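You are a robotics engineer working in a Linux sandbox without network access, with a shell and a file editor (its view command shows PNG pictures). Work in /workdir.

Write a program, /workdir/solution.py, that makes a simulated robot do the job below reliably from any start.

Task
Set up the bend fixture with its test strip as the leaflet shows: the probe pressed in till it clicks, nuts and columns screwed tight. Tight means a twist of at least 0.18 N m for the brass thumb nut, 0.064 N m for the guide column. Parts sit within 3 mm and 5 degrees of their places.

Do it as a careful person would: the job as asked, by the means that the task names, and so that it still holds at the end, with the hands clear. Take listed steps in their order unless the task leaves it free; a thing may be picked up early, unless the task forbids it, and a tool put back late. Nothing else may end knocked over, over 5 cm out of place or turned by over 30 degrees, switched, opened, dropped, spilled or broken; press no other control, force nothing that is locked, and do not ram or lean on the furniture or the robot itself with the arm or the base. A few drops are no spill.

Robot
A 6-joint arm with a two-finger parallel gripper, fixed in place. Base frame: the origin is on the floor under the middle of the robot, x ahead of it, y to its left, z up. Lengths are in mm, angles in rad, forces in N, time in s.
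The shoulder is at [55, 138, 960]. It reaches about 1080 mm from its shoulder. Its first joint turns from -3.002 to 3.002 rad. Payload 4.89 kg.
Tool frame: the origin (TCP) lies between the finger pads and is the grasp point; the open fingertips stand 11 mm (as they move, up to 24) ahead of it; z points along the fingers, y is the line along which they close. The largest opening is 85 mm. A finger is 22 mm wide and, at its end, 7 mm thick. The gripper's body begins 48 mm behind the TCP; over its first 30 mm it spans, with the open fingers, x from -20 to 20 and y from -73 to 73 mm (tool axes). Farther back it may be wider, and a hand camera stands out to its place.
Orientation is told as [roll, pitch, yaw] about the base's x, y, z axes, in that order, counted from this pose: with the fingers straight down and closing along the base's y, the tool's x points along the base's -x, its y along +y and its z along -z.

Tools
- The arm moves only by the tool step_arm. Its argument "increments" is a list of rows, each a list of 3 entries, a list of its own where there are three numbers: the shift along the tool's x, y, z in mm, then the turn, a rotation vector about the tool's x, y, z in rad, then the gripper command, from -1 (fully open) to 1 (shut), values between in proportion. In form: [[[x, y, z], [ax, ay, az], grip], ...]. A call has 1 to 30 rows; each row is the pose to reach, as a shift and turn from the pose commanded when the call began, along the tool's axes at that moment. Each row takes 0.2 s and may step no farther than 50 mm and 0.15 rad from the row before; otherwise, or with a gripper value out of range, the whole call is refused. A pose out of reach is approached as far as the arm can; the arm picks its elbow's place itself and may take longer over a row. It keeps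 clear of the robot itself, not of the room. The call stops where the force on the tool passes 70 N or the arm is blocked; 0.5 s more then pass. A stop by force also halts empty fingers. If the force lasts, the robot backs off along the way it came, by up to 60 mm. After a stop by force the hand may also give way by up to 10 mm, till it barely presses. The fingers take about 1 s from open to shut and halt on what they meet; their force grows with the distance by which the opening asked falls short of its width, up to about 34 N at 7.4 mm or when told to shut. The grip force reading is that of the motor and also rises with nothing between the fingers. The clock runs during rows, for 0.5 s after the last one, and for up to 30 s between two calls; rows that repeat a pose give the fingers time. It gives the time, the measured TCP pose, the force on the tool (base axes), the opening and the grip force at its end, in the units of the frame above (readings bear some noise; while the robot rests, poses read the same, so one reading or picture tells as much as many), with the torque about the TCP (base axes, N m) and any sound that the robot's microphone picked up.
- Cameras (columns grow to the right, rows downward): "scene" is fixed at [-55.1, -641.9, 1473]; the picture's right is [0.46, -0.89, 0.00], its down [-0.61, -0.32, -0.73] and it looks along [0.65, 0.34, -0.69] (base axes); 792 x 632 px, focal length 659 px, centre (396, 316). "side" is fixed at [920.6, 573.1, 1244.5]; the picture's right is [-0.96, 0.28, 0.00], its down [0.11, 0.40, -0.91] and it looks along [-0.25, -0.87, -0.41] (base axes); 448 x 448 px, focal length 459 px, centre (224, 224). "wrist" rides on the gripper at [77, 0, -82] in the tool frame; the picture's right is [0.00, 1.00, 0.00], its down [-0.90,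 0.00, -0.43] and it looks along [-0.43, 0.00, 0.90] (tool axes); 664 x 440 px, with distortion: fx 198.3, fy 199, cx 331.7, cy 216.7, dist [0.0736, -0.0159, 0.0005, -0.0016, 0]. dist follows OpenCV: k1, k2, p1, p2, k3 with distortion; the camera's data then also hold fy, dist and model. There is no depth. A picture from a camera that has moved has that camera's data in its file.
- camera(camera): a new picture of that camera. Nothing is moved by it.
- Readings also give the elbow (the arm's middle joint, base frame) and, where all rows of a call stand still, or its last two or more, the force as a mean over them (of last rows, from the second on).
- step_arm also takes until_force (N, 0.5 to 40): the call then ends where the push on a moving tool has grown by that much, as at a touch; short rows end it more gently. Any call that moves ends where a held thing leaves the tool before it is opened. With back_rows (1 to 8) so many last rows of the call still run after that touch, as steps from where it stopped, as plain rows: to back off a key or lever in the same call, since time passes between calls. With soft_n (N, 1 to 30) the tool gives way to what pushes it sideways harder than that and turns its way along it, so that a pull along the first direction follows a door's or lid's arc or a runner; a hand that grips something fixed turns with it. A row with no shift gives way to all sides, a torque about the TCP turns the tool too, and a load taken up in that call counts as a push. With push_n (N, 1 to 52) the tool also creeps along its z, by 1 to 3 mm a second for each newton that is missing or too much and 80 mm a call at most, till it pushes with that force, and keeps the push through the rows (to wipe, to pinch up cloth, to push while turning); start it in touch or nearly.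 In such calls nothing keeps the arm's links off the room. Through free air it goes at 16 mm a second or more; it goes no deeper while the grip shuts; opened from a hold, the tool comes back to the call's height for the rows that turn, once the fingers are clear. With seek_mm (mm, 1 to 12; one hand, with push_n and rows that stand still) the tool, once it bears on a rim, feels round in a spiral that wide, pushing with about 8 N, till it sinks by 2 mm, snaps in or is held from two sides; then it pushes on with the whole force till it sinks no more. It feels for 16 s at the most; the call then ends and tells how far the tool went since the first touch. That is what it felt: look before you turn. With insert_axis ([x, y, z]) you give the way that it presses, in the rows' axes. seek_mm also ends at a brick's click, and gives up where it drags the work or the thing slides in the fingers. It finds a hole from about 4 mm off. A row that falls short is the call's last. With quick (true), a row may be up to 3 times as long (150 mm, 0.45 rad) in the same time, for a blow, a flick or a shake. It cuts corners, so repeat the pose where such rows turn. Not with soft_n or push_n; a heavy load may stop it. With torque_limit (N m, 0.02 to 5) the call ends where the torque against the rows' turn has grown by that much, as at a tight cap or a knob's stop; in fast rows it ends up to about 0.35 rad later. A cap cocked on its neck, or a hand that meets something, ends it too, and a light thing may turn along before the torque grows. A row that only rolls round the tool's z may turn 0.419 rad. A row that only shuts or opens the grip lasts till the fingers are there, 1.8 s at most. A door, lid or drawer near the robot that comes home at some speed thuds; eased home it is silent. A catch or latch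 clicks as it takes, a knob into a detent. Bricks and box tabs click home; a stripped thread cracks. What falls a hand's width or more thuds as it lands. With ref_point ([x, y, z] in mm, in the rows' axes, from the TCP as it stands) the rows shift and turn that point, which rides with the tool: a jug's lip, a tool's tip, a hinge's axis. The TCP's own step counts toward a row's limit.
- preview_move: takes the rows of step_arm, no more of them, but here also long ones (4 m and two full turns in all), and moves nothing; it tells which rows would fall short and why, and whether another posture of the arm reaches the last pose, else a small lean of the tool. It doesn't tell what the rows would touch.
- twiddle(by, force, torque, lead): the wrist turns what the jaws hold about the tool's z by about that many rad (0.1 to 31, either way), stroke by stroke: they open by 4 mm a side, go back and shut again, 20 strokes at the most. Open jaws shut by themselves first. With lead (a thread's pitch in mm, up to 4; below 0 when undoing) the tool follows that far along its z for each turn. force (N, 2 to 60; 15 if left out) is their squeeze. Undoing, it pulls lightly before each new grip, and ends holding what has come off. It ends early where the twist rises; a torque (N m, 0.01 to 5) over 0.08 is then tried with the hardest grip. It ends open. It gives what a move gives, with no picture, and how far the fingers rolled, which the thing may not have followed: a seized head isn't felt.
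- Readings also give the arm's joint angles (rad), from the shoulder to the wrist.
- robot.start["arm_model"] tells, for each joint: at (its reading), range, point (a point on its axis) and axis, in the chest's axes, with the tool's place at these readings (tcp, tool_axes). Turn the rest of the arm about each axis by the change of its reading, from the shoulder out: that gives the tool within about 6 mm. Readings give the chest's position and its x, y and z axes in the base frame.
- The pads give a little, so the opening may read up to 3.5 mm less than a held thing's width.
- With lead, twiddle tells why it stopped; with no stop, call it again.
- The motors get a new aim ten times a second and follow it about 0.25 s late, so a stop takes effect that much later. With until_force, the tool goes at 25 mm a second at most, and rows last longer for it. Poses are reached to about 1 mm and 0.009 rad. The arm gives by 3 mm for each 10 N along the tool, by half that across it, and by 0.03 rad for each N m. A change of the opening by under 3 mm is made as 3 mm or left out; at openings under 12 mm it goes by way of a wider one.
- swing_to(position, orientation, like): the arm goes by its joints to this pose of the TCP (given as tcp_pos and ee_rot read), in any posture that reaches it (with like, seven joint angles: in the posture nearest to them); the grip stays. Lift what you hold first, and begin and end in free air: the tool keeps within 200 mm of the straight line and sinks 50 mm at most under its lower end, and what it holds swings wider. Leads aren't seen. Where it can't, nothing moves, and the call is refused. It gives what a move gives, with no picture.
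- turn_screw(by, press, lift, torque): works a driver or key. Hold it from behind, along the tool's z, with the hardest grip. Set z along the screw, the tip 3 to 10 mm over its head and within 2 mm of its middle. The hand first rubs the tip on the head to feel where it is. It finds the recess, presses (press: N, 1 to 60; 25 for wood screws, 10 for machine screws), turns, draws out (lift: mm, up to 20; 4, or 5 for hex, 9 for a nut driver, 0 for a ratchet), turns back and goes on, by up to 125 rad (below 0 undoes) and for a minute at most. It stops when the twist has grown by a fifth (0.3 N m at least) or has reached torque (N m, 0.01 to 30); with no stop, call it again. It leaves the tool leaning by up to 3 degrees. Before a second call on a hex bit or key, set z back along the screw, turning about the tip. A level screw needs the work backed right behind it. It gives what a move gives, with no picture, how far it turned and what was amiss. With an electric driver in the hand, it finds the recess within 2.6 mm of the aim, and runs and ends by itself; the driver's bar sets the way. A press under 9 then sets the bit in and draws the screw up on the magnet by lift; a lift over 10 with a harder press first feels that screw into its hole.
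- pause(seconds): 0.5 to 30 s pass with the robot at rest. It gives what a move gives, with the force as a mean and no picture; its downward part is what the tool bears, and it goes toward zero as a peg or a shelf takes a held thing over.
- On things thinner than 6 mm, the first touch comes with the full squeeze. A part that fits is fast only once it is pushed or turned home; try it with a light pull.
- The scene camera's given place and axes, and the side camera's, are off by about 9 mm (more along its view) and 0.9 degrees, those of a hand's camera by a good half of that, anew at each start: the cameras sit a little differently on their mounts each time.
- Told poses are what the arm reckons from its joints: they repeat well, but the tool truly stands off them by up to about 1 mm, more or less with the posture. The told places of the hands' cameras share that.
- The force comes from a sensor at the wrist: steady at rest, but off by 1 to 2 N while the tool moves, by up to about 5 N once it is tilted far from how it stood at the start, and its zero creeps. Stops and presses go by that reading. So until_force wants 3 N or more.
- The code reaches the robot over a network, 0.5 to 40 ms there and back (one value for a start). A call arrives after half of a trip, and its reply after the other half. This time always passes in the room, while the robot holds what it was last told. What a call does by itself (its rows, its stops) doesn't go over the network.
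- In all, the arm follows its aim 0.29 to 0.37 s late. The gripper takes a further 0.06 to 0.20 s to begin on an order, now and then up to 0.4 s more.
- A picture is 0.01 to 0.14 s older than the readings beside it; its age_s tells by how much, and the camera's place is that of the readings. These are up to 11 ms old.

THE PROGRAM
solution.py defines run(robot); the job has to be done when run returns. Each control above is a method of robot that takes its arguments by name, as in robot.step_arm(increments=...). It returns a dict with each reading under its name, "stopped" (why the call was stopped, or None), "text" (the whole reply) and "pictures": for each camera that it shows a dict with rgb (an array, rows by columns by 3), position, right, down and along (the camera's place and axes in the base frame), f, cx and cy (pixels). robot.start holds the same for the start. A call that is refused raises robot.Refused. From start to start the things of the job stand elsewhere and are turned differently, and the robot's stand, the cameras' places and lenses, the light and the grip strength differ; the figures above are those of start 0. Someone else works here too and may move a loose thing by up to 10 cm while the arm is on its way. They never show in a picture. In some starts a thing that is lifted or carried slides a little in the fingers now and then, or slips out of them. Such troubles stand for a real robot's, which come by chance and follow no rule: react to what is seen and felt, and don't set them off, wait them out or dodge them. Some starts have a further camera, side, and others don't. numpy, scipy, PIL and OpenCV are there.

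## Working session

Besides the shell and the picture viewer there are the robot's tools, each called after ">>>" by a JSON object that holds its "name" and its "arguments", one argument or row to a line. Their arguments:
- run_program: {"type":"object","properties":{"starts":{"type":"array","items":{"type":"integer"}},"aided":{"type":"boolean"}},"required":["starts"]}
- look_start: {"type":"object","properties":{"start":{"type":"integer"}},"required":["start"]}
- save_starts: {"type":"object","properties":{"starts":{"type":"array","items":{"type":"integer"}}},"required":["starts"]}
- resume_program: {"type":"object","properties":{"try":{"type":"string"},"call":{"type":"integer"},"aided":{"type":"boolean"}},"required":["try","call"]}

Start 0 reads:
t: 0.0
tcp_pos: [583.3, 154.7, 1079.4]
ee_rot: [0.0, 0.0, 0.002]
force: [0.0, 0.0, 0.0]
wrist_torque: [0.0, 0.0, 0.0]
grip_width: 85.1
gripper_force: 0.1
joint angles: [0.038, 0.099, 0.0, 1.63, 1.728, 1.571, 0.038]
elbow: [102.0, 9.0, 1383.1]
chest position: [0.0, -0.1, 960.0]
chest axes: [[1.0, 0.0, 0.0], [0.0, 1.0, 0.0], [0.0, 0.0, 1.0]]
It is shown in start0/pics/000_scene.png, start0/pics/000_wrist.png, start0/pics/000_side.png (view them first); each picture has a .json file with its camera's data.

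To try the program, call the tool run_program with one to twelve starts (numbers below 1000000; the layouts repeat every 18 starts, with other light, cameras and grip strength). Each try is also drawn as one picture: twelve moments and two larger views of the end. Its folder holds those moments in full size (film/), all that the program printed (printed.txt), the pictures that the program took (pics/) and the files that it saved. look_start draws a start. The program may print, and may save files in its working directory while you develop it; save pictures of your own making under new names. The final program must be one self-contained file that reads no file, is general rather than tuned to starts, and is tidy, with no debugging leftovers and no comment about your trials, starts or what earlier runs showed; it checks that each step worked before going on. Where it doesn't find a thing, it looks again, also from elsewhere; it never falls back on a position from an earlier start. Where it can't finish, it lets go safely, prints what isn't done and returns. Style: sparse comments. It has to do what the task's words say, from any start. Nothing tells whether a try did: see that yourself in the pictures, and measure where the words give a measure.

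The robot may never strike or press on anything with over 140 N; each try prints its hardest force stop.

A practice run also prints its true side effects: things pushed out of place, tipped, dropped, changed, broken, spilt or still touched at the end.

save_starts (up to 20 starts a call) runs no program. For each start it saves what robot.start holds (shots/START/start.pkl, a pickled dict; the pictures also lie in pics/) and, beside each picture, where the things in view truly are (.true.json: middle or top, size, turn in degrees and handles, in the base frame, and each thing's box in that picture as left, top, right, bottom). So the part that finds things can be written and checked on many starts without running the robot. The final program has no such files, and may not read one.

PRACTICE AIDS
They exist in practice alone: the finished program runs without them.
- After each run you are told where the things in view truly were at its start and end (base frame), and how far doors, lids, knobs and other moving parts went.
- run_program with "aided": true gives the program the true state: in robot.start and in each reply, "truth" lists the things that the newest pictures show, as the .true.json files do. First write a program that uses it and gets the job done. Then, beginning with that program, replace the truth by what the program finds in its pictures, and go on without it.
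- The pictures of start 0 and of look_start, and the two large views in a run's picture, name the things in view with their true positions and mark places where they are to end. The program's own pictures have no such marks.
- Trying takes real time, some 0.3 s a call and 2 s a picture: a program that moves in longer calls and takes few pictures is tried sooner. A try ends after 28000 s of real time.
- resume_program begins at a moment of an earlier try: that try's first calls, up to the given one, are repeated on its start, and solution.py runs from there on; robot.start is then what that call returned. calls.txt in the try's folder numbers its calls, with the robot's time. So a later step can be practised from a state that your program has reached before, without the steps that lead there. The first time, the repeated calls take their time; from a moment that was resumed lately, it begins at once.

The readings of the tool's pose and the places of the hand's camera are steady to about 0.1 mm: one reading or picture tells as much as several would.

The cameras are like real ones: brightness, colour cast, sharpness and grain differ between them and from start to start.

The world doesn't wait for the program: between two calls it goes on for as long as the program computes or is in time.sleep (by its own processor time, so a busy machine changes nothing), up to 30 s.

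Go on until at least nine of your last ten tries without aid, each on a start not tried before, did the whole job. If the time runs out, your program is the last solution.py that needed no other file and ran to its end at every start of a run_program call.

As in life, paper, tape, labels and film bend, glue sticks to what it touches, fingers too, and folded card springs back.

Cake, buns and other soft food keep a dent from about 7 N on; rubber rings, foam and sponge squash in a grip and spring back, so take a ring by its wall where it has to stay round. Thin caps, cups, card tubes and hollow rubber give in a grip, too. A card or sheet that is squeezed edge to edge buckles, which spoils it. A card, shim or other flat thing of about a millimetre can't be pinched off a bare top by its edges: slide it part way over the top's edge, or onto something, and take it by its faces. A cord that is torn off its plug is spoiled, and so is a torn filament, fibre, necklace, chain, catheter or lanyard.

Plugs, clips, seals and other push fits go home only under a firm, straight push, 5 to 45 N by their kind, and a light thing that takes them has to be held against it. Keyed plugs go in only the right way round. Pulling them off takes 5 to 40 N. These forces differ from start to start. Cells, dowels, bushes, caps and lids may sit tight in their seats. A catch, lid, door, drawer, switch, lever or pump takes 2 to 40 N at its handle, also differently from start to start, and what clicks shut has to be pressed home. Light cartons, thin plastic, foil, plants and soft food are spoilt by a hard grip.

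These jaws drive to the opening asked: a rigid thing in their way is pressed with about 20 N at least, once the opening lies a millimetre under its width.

```bash
cd /workdir; ls -laR . | head -50; cat start0/pics/*.json; nproc; free -g; python3 -c "import cv2,scipy,numpy;print(cv2.__version__,scipy.__version__,numpy.__version__)"
```

```text
.:
total 16
drwxr-xr-x  4 agent agent 4096 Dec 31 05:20 .
drwxr-xr-x 22 root  root  4096 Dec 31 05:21 ..
drwxr-xr-x  2 agent agent 4096 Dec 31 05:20 pics
drwxr-xr-x  3 agent agent 4096 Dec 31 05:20 start0

./pics:
total 8
drwxr-xr-x 2 agent agent 4096 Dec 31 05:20 .
drwxr-xr-x 4 agent agent 4096 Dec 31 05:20 ..

./start0:
total 12
drwxr-xr-x 3 agent agent 4096 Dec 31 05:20 .
drwxr-xr-x 4 agent agent 4096 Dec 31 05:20 ..
drwxr-xr-x 2 agent agent 4096 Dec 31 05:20 pics

./start0/pics:
total 1380
drwxr-xr-x 2 agent agent   4096 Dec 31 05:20 .
drwxr-xr-x 3 agent agent   4096 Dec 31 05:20 ..
-rw-r--r-- 1 agent agent    195 Jan  1  1970 000_scene.json
-rw-r--r-- 1 agent agent 630024 Jan  1  1970 000_scene.png
-rw-r--r-- 1 agent agent    196 Jan  1  1970 000_side.json
-rw-r--r-- 1 agent agent 321486 Jan  1  1970 000_side.png
-rw-r--r-- 1 agent agent    269 Jan  1  1970 000_wrist.json
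-rw-r--r-- 1 agent agent 437230 Jan  1  1970 000_wrist.png
{"position": [-55.1, -641.9, 1473.0], "right": [0.4609, -0.8874, 0.0], "down": [-0.6096, -0.3166, -0.7268], "along": [0.645, 0.335, -0.6869], "f": 658.9, "cx": 396.0, "cy": 316.0, "age_s": 0.079}{"position": [920.6, 573.1, 1244.5], "right": [-0.9608, 0.2772, 0.0], "down": [0.1149, 0.3981, -0.9101], "along": [-0.2523, -0.8745, -0.4143], "f": 458.8, "cx": 224.0, "cy": 224.0, "age_s": 0.095}{"position": [505.5, 153.3, 1161.6], "right": [-0.0019, 1.0, 0.0017], "down": [0.9023, 0.001, 0.431], "along": [0.431, 0.0023, -0.9023], "f": 198.3, "cx": 331.7, "cy": 216.7, "fy": 199.0, "dist": [0.0736, -0.0159, 0.0005, -0.0016, 0], "model": "radial", "age_s": 0.023}2
               total        used        free      shared  buff/cache   available
Mem:               3           0           3           0           0           3
Swap:              0           0           0
4.12.0 1.16.1 2.3.5
```

View /workdir/start0/pics/000_scene.png

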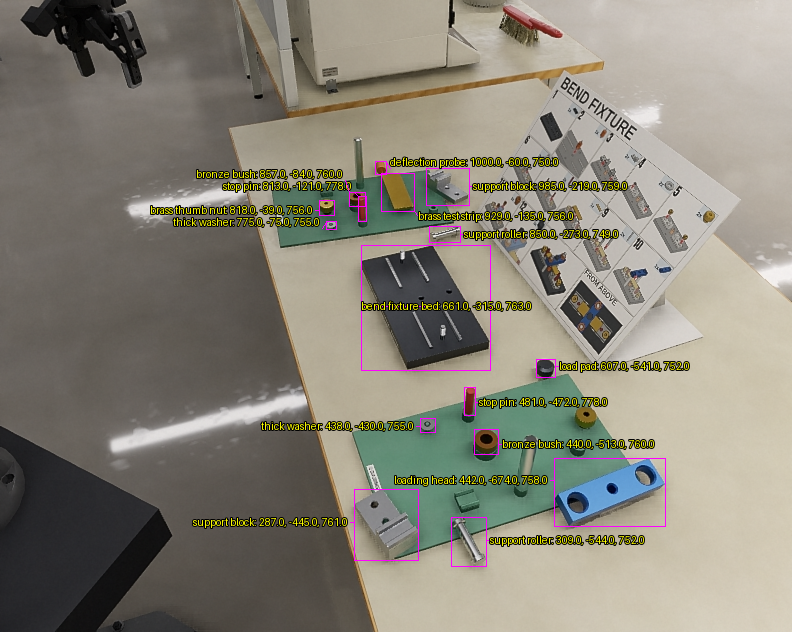

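View /workdir/start0/pics/000_wrist.png

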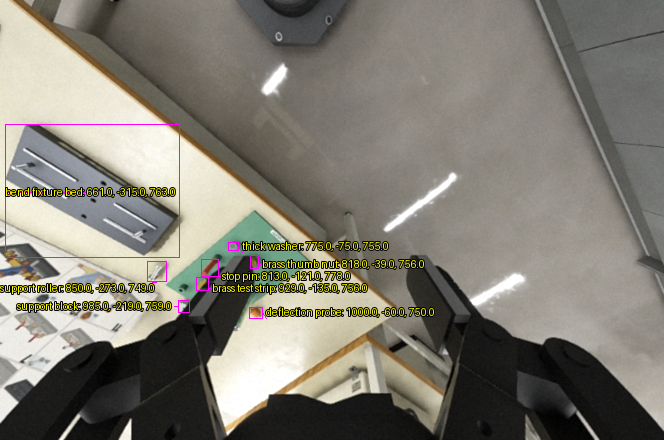

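View /workdir/start0/pics/000_side.png

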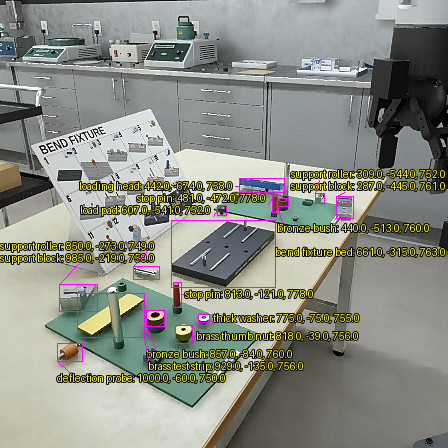

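>>> {"name": "save_starts", "arguments": {
  "starts": [0,1,2,3,4,5,6,7,8,9,10,11,12,13,14,15,16,17]
}}

```text
shots/0: start.pkl, pics/000_scene.true.json, pics/000_wrist.true.json, pics/000_side.true.json
shots/1: start.pkl, pics/000_scene.true.json, pics/000_wrist.true.json, pics/000_side.true.json
shots/2: start.pkl, pics/000_scene.true.json, pics/000_wrist.true.json, pics/000_side.true.json
shots/3: start.pkl, pics/000_scene.true.json, pics/000_wrist.true.json, pics/000_side.true.json
shots/4: start.pkl, pics/000_scene.true.json, pics/000_wrist.true.json, pics/000_side.true.json
shots/5: start.pkl, pics/000_scene.true.json, pics/000_wrist.true.json, pics/000_side.true.json
shots/6: start.pkl, pics/000_scene.true.json, pics/000_wrist.true.json, pics/000_side.true.json
shots/7: start.pkl, pics/000_scene.true.json, pics/000_wrist.true.json, pics/000_side.true.json
shots/8: start.pkl, pics/000_scene.true.json, pics/000_wrist.true.json, pics/000_side.true.json
shots/9: start.pkl, pics/000_scene.true.json, pics/000_wrist.true.json, pics/000_side.true.json
shots/10: start.pkl, pics/000_scene.true.json, pics/000_wrist.true.json, pics/000_side.true.json
shots/11: start.pkl, pics/000_scene.true.json, pics/000_wrist.true.json, pics/000_side.true.json
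shots/12: start.pkl, pics/000_scene.true.json, pics/000_wrist.true.json, pics/000_side.true.json
shots/13: start.pkl, pics/000_scene.true.json, pics/000_wrist.true.json, pics/000_side.true.json
shots/14: start.pkl, pics/000_scene.true.json, pics/000_wrist.true.json, pics/000_side.true.json
shots/15: start.pkl, pics/000_scene.true.json, pics/000_wrist.true.json, pics/000_side.true.json
shots/16: start.pkl, pics/000_scene.true.json, pics/000_wrist.true.json, pics/000_side.true.json
shots/17: start.pkl, pics/000_scene.true.json, pics/000_wrist.true.json, pics/000_side.true.json
```

```bash
cd /workdir; ls shots/0 shots/0/pics; cat shots/0/pics/000_scene.true.json; echo; python3 -c "
import pickle
d=pickle.load(open('shots/0/start.pkl','rb'))
for k,v in d.items():
    if k!='pictures': print(k,':',v)
for k,v in d['pictures'].items(): print(k,{a:(b if a!='rgb' else b.shape) for a,b in v.items()})
"; pip list 2>/dev/null; which gcc g++ cc
```

```text
shots/0:
pics
start.pkl

shots/0/pics:
000_scene.json
000_scene.png
000_scene.true.json
000_side.json
000_side.png
000_side.true.json
000_wrist.json
000_wrist.png
000_wrist.true.json
{"time_s": 0.0, "things": [{"name": "bend fixture bed", "centre": [661.0, -315.0, 763.0], "size": [250.0, 132.0, 46.0], "yaw": -135.0, "tilt": 0, "foot_top_z": [740.0, 786.0], "box": [361, 245, 490, 370]}, {"name": "support block", "centre": [985.0, -219.0, 759.0], "size": [81.0, 40.0, 30.0], "yaw": -110.0, "tilt": 7, "foot_top_z": [740.0, 779.0], "box": [426, 168, 469, 205]}, {"name": "thick washer", "centre": [775.0, -75.0, 755.0], "size": [20.0, 19.0, 3.0], "yaw": -141.0, "tilt": 0, "foot_top_z": [754.0, 757.0], "box": [326, 221, 336, 229]}, {"name": "support roller", "centre": [850.0, -273.0, 749.0], "size": [18.0, 54.0, 18.0], "yaw": -129.0, "tilt":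 0, "foot_top_z": [740.0, 758.0], "box": [429, 226, 460, 242]}, {"name": "stop pin", "centre": [813.0, -121.0, 778.0], "size": [12.0, 12.0, 55.0], "yaw": -141.0, "tilt": 0, "foot_top_z": [751.0, 806.0], "box": [358, 196, 366, 221]}, {"name": "bronze bush", "centre": [857.0, -84.0, 760.0], "size": [30.0, 30.0, 26.0], "yaw": -141.0, "tilt": 0, "foot_top_z": [747.0, 773.0], "box": [349, 192, 365, 206]}, {"name": "support block", "centre": [287.0, -445.0, 761.0], "size": [81.0, 40.0, 30.0], "yaw": 60.0, "tilt": 0, "foot_top_z": [746.0, 776.0], "box": [354, 489, 418, 560]}, {"name": "thick washer", "centre": [438.0, -430.0, 755.0], "size": [20.0, 19.0, 3.0], "yaw": -135.0, "tilt": 0, "foot_top_z": [754.0, 757.0], "box": [420, 418, 435, 432]}, {"name": "support roller", "centre": [309.0, -544.0, 752.0], "size": [18.0, 54.0, 18.0], "yaw": 142.0, "tilt": 7, "foot_top_z": [740.0, 764.0], "box": [451, 517, 486, 566]}, {"name": "stop pin", "centre": [481.0, -472.0, 778.0], "size": [12.0, 12.0, 55.0], "yaw": -135.0, "tilt": 0, "foot_top_z": [751.0, 806.0], "box": [464, 387, 475, 415]}, {"name": "bronze bush", "centre": [440.0, -513.0, 760.0], "size": [30.0, 30.0, 26.0], "yaw": -135.0, "tilt": 0, "foot_top_z": [747.0, 773.0], "box": [474, 429, 498, 454]}, {"name": "brass test strip", "centre": [929.0, -135.0, 756.0], "size": [124.0, 38.0, 5.0], "yaw": -141.0, "tilt": 0, "foot_top_z": [754.0, 759.0], "box": [381, 173, 414, 211]}, {"name": "loading head", "centre": [442.0, -674.0, 758.0], "size": [36.0, 132.0, 30.0], "yaw": 49.0, "tilt": 12, "foot_top_z": [739.0, 776.0], "box": [554, 458, 665, 526]}, {"name": "load pad", "centre": [607.0, -541.0, 752.0], "size": [26.0, 26.0, 25.0], "yaw": 158.0, "tilt": 0, "foot_top_z": [740.0, 765.0], "box": [536, 359, 555, 377]}, {"name": "deflection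 probe", "centre": [1000.0, -60.0, 750.0], "size": [20.0, 20.0, 44.0], "yaw": 35.0, "tilt": 90, "foot_top_z": [740.0, 760.0], "box": [375, 161, 386, 174]}, {"name": "brass thumb nut", "centre": [818.0, -39.0, 756.0], "size": [28.0, 27.0, 21.0], "yaw": -141.0, "tilt": 0, "foot_top_z": [746.0, 767.0], "box": [319, 200, 334, 215]}]}
stopped : None
text : t: 0.0
tcp_pos: [583.3, 154.7, 1079.4]
ee_rot: [0.0, 0.0, 0.002]
force: [0.0, 0.0, 0.0]
wrist_torque: [0.0, 0.0, 0.0]
grip_width: 85.1
gripper_force: 0.1
joint angles: [0.038, 0.099, 0.0, 1.63, 1.728, 1.571, 0.038]
elbow: [102.0, 9.0, 1383.1]
chest position: [0.0, -0.1, 960.0]
chest axes: [[1.0, 0.0, 0.0], [0.0, 1.0, 0.0], [0.0, 0.0, 1.0]]
t : 0.0
tcp_pos : [583.3, 154.7, 1079.4]
ee_rot : [0.0, 0.0, 0.002]
force : [0.0, 0.0, 0.0]
wrist_torque : [0.0, 0.0, 0.0]
grip_width : 85.1
gripper_force : 0.1
joint angles : [0.038, 0.099, 0.0, 1.63, 1.728, 1.571, 0.038]
elbow : [102.0, 9.0, 1383.1]
chest position : [0.0, -0.1, 960.0]
chest axes : [[1.0, 0.0, 0.0], [0.0, 1.0, 0.0], [0.0, 0.0, 1.0]]
arm_model : {'at': [0.0391, 0.09879, 0.0, 1.62961, 1.72823, 1.57027, 0.03822], 'range': [[-2.96706, 2.96706], [-1.65806, 1.95477], [0.0, 0.0], [0.03491, 2.86234], [-1.15192, 4.76475], [-2.96706, 2.96706], [-3.05433, 3.05433]], 'point': [[60.0, 0.0, 0.0], [54.6, 137.9, 0.0], [54.6, 137.9, 0.0], [101.6, 8.6, 422.9], [488.5, 23.8, 361.4], [483.5, 150.7, 361.4], [583.4, 154.7, 261.3]], 'axis': [[0.0, 0.0, 1.0], [-0.0392, 0.9992, 0.0], [0.0, 0.0, 0.0], [-0.0392, 0.9992, 0.0], [0.0392, -0.9992, 0.0], [-0.9992, -0.0392, 0.0003], [-0.0003, 0.0005, -1.0]], 'slides': [False, False, False, False, False, False, False], 'tcp': [583.4, 154.7, 119.3], 'tool_axes': [[-1.0, -0.001, 0.0003], [-0.001, 1.0, 0.0005], [-0.0003, 0.0005, -1.0]]}
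scene {'position': array([ -55.1, -641.9, 1473. ]), 'right': array([ 0.4609, -0.8874,  0.    ]), 'down': array([-0.6096, -0.3166, -0.7268]), 'along': array([ 0.645 ,  0.335 , -0.6869]), 'f': 658.9, 'cx': 396.0, 'cy': 316.0, 'age_s': 0.079, 'rgb': (632, 792, 3)}
wrist {'position': array([ 505.5,  153.3, 1161.6]), 'right': array([-0.0019,  1.    ,  0.0017]), 'down': array([0.9023, 0.001 , 0.431 ]), 'along': array([ 0.431 ,  0.0023, -0.9023]), 'f': 198.3, 'cx': 331.7, 'cy': 216.7, 'fy': 199.0, 'dist': array([ 0.0736, -0.0159,  0.0005, -0.0016,  0.    ]), 'model': 'radial', 'age_s': 0.023, 'rgb': (440, 664, 3)}
side {'position': array([ 920.6,  573.1, 1244.5]), 'right': array([-0.9608,  0.2772,  0.    ]), 'down': array([ 0.1149,  0.3981, -0.9101]), 'along': array([-0.2523, -0.8745, -0.4143]), 'f': 458.8, 'cx': 224.0, 'cy': 224.0, 'age_s': 0.095, 'rgb': (448, 448, 3)}which: no gcc in (/usr/local/sbin:/usr/local/bin:/usr/sbin:/usr/bin:/sbin:/bin)
which: no g++ in (/usr/local/sbin:/usr/local/bin:/usr/sbin:/usr/bin:/sbin:/bin)
which: no cc in (/usr/local/sbin:/usr/local/bin:/usr/sbin:/usr/bin:/sbin:/bin)
```

View /workdir/shots/0/pics/000_scene.png

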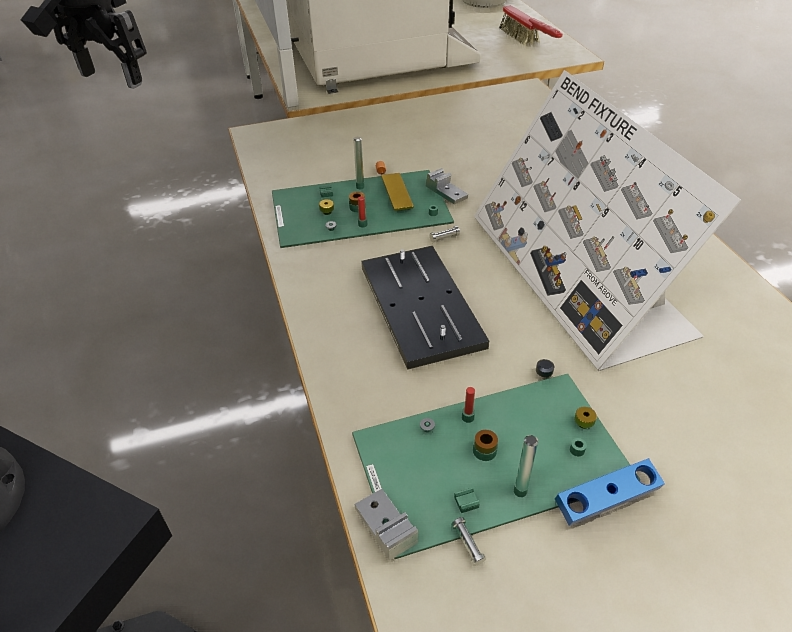

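```bash
cd /workdir; mkdir -p tmp; python3 -c "
from PIL import Image
for k in range(3):
    M=Image.new('RGB',(792*2,632*3))
    for i in range(6):
        M.paste(Image.open(f'shots/{k*6+i}/pics/000_scene.png'),((i%2)*792,(i//2)*632))
    M.save(f'tmp/m{k}.png')
import pickle
for s in range(18):
    d=pickle.load(open(f'shots/{s}/start.pkl','rb'))
    print(s,d['tcp_pos'],d['ee_rot'],d['chest position'],d['joint angles'])
    for k,v in d['pictures'].items(): print('   ',k,v['rgb'].shape,v['position'],v['along'],v['f'],v.get('dist'))
"
```

```text
0 [583.3, 154.7, 1079.4] [0.0, 0.0, 0.002] [0.0, -0.1, 960.0] [0.038, 0.099, 0.0, 1.63, 1.728, 1.571, 0.038]
    scene (632, 792, 3) [ -55.1 -641.9 1473. ] [ 0.645   0.335  -0.6869] 658.9 None
    wrist (440, 664, 3) [ 505.5  153.3 1161.6] [ 0.431   0.0023 -0.9023] 198.3 [ 0.0736 -0.0159  0.0005 -0.0016  0.    ]
    side (448, 448, 3) [ 920.6  573.1 1244.5] [-0.2523 -0.8745 -0.4143] 458.8 None
1 [283.8, -392.3, 992.8] [0.0, 0.002, 0.0] [0.2, 0.1, 959.9] [-1.354, -0.073, 0.0, 2.035, 1.96, 1.573, -1.354]
    scene (632, 792, 3) [ 773.5  332.9 1598.6] [-0.1741 -0.6371 -0.7509] 667.2 None
    wrist (440, 664, 3) [ 205.2 -392.1 1074.9] [ 4.297e-01 -8.000e-04 -9.030e-01] 198.3 [ 0.0736 -0.0159  0.0005 -0.0016  0.    ]
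    side (448, 448, 3) [1046.2  882.5 1169.8] [-0.3198 -0.9181 -0.2341] 615.4 None
2 [249.8, -416.0, 1058.6] [-0.002, 0.0, -0.001] [-0.0, -0.0, 960.1] [-1.44, -0.11, 0.0, 1.892, 1.784, 1.573, -1.438]
    scene (632, 792, 3) [ 505.6  590.2 1402.4] [ 0.0774 -0.8218 -0.5645] 675.1 None
    wrist (440, 664, 3) [ 171.9 -416.2 1140.6] [ 0.4295 -0.0019 -0.9031] 198.3 [ 0.0736 -0.0159  0.0005 -0.0016  0.    ]
    side (448, 448, 3) [-299.3 -364.9 1304.8] [ 0.8451  0.126  -0.5195] 477.6 None
3 [554.8, 80.6, 984.8] [0.002, 0.002, 0.002] [-0.1, 0.1, 960.1] [-0.11, 0.058, 0.0, 1.927, 1.983, 1.569, -0.112]
    scene (632, 792, 3) [1024.1  564.3 1403.5] [-0.3899 -0.7087 -0.588 ] 677.6 None
    wrist (440, 664, 3) [ 478.7   79.3 1067.3] [ 0.4295  0.0021 -0.903 ] 198.3 [ 0.0736 -0.0159  0.0005 -0.0016  0.    ]
    side (448, 448, 3) [-444.9 -779.2 1466.6] [ 0.7978  0.3543 -0.4878] 615.4 None
4 [327.5, -404.7, 1077.3] [0.0, 0.0, 0.0] [-0.1, 0.1, 960.2] [-1.267, -0.047, 0.0, 1.785, 1.738, 1.571, -1.267]
    scene (632, 792, 3) [ 971.5  406.4 1547.7] [-0.2746 -0.6626 -0.6968] 686.2 None
    wrist (440, 664, 3) [ 249.5 -404.3 1159.6] [ 4.311e-01  1.000e-04 -9.022e-01] 198.3 [ 0.0736 -0.0159  0.0005 -0.0016  0.    ]
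    side (448, 448, 3) [-570.8 -621.9 1224.1] [ 0.9281  0.2432 -0.282 ] 615.4 None
5 [557.9, 52.1, 1070.6] [0.0, 0.002, 0.0] [-0.2, -0.0, 959.9] [-0.166, -0.005, 0.0, 1.761, 1.754, 1.571, -0.166]
    scene (632, 792, 3) [ 819.5  523.7 1523.6] [-0.1494 -0.7168 -0.6811] 657.4 None
    wrist (440, 664, 3) [ 482.3   53.  1153.2] [ 4.279e-01  7.000e-04 -9.038e-01] 198.3 [ 0.0736 -0.0159  0.0005 -0.0016  0.    ]
    side (448, 448, 3) [-477.6 -675.6 1230.2] [ 0.9086  0.2912 -0.2993] 576.6 None
6 [543.9, -40.8, 1074.4] [0.0, 0.0, 0.0] [-0.1, -0.0, 960.0] [-0.363, -0.045, 0.0, 1.791, 1.745, 1.571, -0.363]
    scene (632, 792, 3) [-113.3 -516.2 1451. ] [ 0.6962  0.2452 -0.6747] 688.0 None
    wrist (440, 664, 3) [ 465.9  -41.5 1156.6] [ 0.4308  0.001  -0.9025] 198.3 [ 0.0736 -0.0159  0.0005 -0.0016  0.    ]
    side (448, 448, 3) [ 926.7  637.1 1201. ] [-0.3184 -0.8474 -0.425 ] 522.8 None
7 [540.0, 149.8, 1012.0] [0.002, 0.0, 0.002] [-0.1, 0.1, 959.9] [0.031, 0.035, 0.0, 1.874, 1.909, 1.569, 0.03]
    scene (632, 792, 3) [-181.5 -461.3 1443.6] [ 0.6972  0.2824 -0.6589] 654.2 None
    wrist (440, 664, 3) [ 463.4  148.3 1094.4] [ 0.4287  0.0016 -0.9034] 198.3 [ 0.0736 -0.0159  0.0005 -0.0016  0.    ]
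    side (448, 448, 3) [-786.9 -983.2 1564.2] [ 0.7703  0.4708 -0.4301] 615.4 None
8 [379.9, -306.5, 1009.4] [0.0, 0.002, 0.002] [0.1, -0.1, 959.9] [-1.072, -0.112, 0.0, 2.023, 1.911, 1.573, -1.072]
    scene (632, 792, 3) [ 907.   509.2 1443.9] [-0.2726 -0.7177 -0.6407] 745.2 None
    wrist (440, 664, 3) [ 303.  -307.9 1091.6] [ 4.294e-01 -8.000e-04 -9.031e-01] 198.3 [ 0.0736 -0.0159  0.0005 -0.0016  0.    ]
    side (448, 448, 3) [-700.6 -331.3 1123. ] [ 0.9799 -0.0494 -0.1932] 615.4 None
9 [454.6, -428.6, 1023.5] [0.0, 0.002, 0.0] [-0.1, 0.0, 959.8] [-1.059, 0.216, 0.0, 1.639, 1.854, 1.573, -1.059]
    scene (632, 792, 3) [ 526.5  592.7 1419.8] [ 0.0757 -0.8028 -0.5914] 762.3 None
    wrist (440, 664, 3) [ 378.8 -429.1 1105.6] [ 4.285e-01  7.000e-04 -9.035e-01] 198.3 [ 0.0736 -0.0159  0.0005 -0.0016  0.    ]
    side (448, 448, 3) [-640.7 -580.9 1144. ] [ 0.9453  0.244  -0.2166] 615.4 None
10 [552.0, 95.3, 995.0] [0.0, 0.0, 0.002] [-0.0, -0.1, 960.0] [-0.08, 0.047, 0.0, 1.909, 1.957, 1.571, -0.08]
    scene (632, 792, 3) [-211.  -607.9 1406.4] [ 0.703   0.3156 -0.6373] 661.7 None
    wrist (440, 664, 3) [ 476.8   95.3 1076.2] [ 0.43   -0.0012 -0.9028] 198.3 [ 0.0736 -0.0159  0.0005 -0.0016  0.    ]
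    side (448, 448, 3) [ 769.2  593.3 1066.5] [-0.2383 -0.9331 -0.2692] 504.4 None
11 [283.9, -448.2, 987.6] [0.0, 0.0, 0.002] [0.1, -0.0, 959.9] [-1.379, 0.054, 0.0, 1.923, 1.977, 1.571, -1.381]
    scene (632, 792, 3) [ 674.4  621.3 1437.6] [-0.0403 -0.8057 -0.591 ] 718.6 None
    wrist (440, 664, 3) [ 207.6 -447.3 1069.8] [ 4.290e-01 -6.000e-04 -9.033e-01] 198.3 [ 0.0736 -0.0159  0.0005 -0.0016  0.    ]
    side (448, 448, 3) [-302.7 -484.6 1122.2] [ 0.9568  0.1414 -0.2541] 433.3 None
12 [507.9, -122.5, 983.0] [0.0, 0.0, 0.0] [0.1, 0.0, 960.0] [-0.56, -0.031, 0.0, 2.023, 1.991, 1.571, -0.56]
    scene (632, 792, 3) [ 681.6  846.3 1715. ] [-0.1065 -0.7306 -0.6745] 868.2 None
    wrist (440, 664, 3) [ 431.3 -124.4 1065.4] [ 0.4318 -0.0013 -0.9019] 198.3 [ 0.0736 -0.0159  0.0005 -0.0016  0.    ]
    side (448, 448, 3) [-394.6 -442.1 1082.6] [ 0.9526  0.1717 -0.2512] 469.6 None
13 [504.8, -215.4, 1020.1] [0.0, 0.0, 0.0] [-0.1, -0.1, 960.0] [-0.726, 0.007, 0.0, 1.881, 1.89, 1.571, -0.726]
    scene (632, 792, 3) [ 816.8  290.3 1710.1] [-0.0173 -0.5228 -0.8523] 727.7 None
    wrist (440, 664, 3) [ 426.4 -214.6 1102.4] [ 4.301e-01  1.000e-04 -9.028e-01] 198.3 [ 0.0736 -0.0159  0.0005 -0.0016  0.    ]
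    side (448, 448, 3) [-149.9 -487.5 1235.6] [ 0.8733  0.1948 -0.4466] 481.6 None
14 [509.4, 178.5, 1081.5] [0.0, 0.0, 0.0] [0.2, 0.0, 960.1] [0.098, -0.054, 0.0, 1.78, 1.726, 1.571, 0.098]
    scene (632, 792, 3) [ -67.7 -469.5 1413.2] [ 0.7137  0.3325 -0.6166] 770.4 None
    wrist (440, 664, 3) [ 432.8  180.3 1164.1] [ 4.318e-01 -5.000e-04 -9.020e-01] 198.3 [ 0.0736 -0.0159  0.0005 -0.0016  0.    ]
    side (448, 448, 3) [ 935.2 1051.1 1188.4] [-0.2599 -0.9287 -0.2646] 576.5 None
15 [316.2, -363.0, 1037.9] [0.0, 0.0, 0.0] [-0.0, 0.0, 959.9] [-1.264, -0.131, 0.0, 1.962, 1.833, 1.571, -1.264]
    scene (632, 792, 3) [ 702.   498.8 1416.9] [-0.0601 -0.7994 -0.5977] 773.0 None
    wrist (440, 664, 3) [ 238.1 -361.5 1120.4] [ 4.302e-01  6.000e-04 -9.027e-01] 198.3 [ 0.0736 -0.0159  0.0005 -0.0016  0.    ]
    side (448, 448, 3) [-287.6 -559.4 1065.8] [ 0.9289  0.2674 -0.2561] 586.1 None
16 [488.6, -238.5, 1086.0] [0.0, 0.002, 0.002] [-0.0, -0.1, 960.1] [-0.784, -0.037, 0.0, 1.752, 1.716, 1.573, -0.785]
    scene (632, 792, 3) [ 743.6  759.9 1768.6] [-0.0741 -0.7251 -0.6846] 868.2 None
    wrist (440, 664, 3) [ 411.6 -240.  1168.2] [ 0.4297 -0.001  -0.903 ] 198.3 [ 0.0736 -0.0159  0.0005 -0.0016  0.    ]
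    side (448, 448, 3) [-598.3 -617.8 1210.9] [ 0.936   0.2305 -0.2661] 615.4 None
17 [565.3, -295.2, 1052.4] [0.002, 0.0, -0.003] [-0.1, -0.0, 960.0] [-0.759, 0.206, 0.0, 1.574, 1.778, 1.569, -0.756]
    scene (632, 792, 3) [ -84.6 -433.  1542.2] [ 0.5719  0.1567 -0.8052] 748.6 None
    wrist (440, 664, 3) [ 486.9 -295.5 1134.8] [ 4.300e-01  5.000e-04 -9.028e-01] 198.3 [ 0.0736 -0.0159  0.0005 -0.0016  0.    ]
    side (448, 448, 3) [ 625.6  705.6 1135. ] [-0.0034 -0.9496 -0.3136] 444.2 None
```

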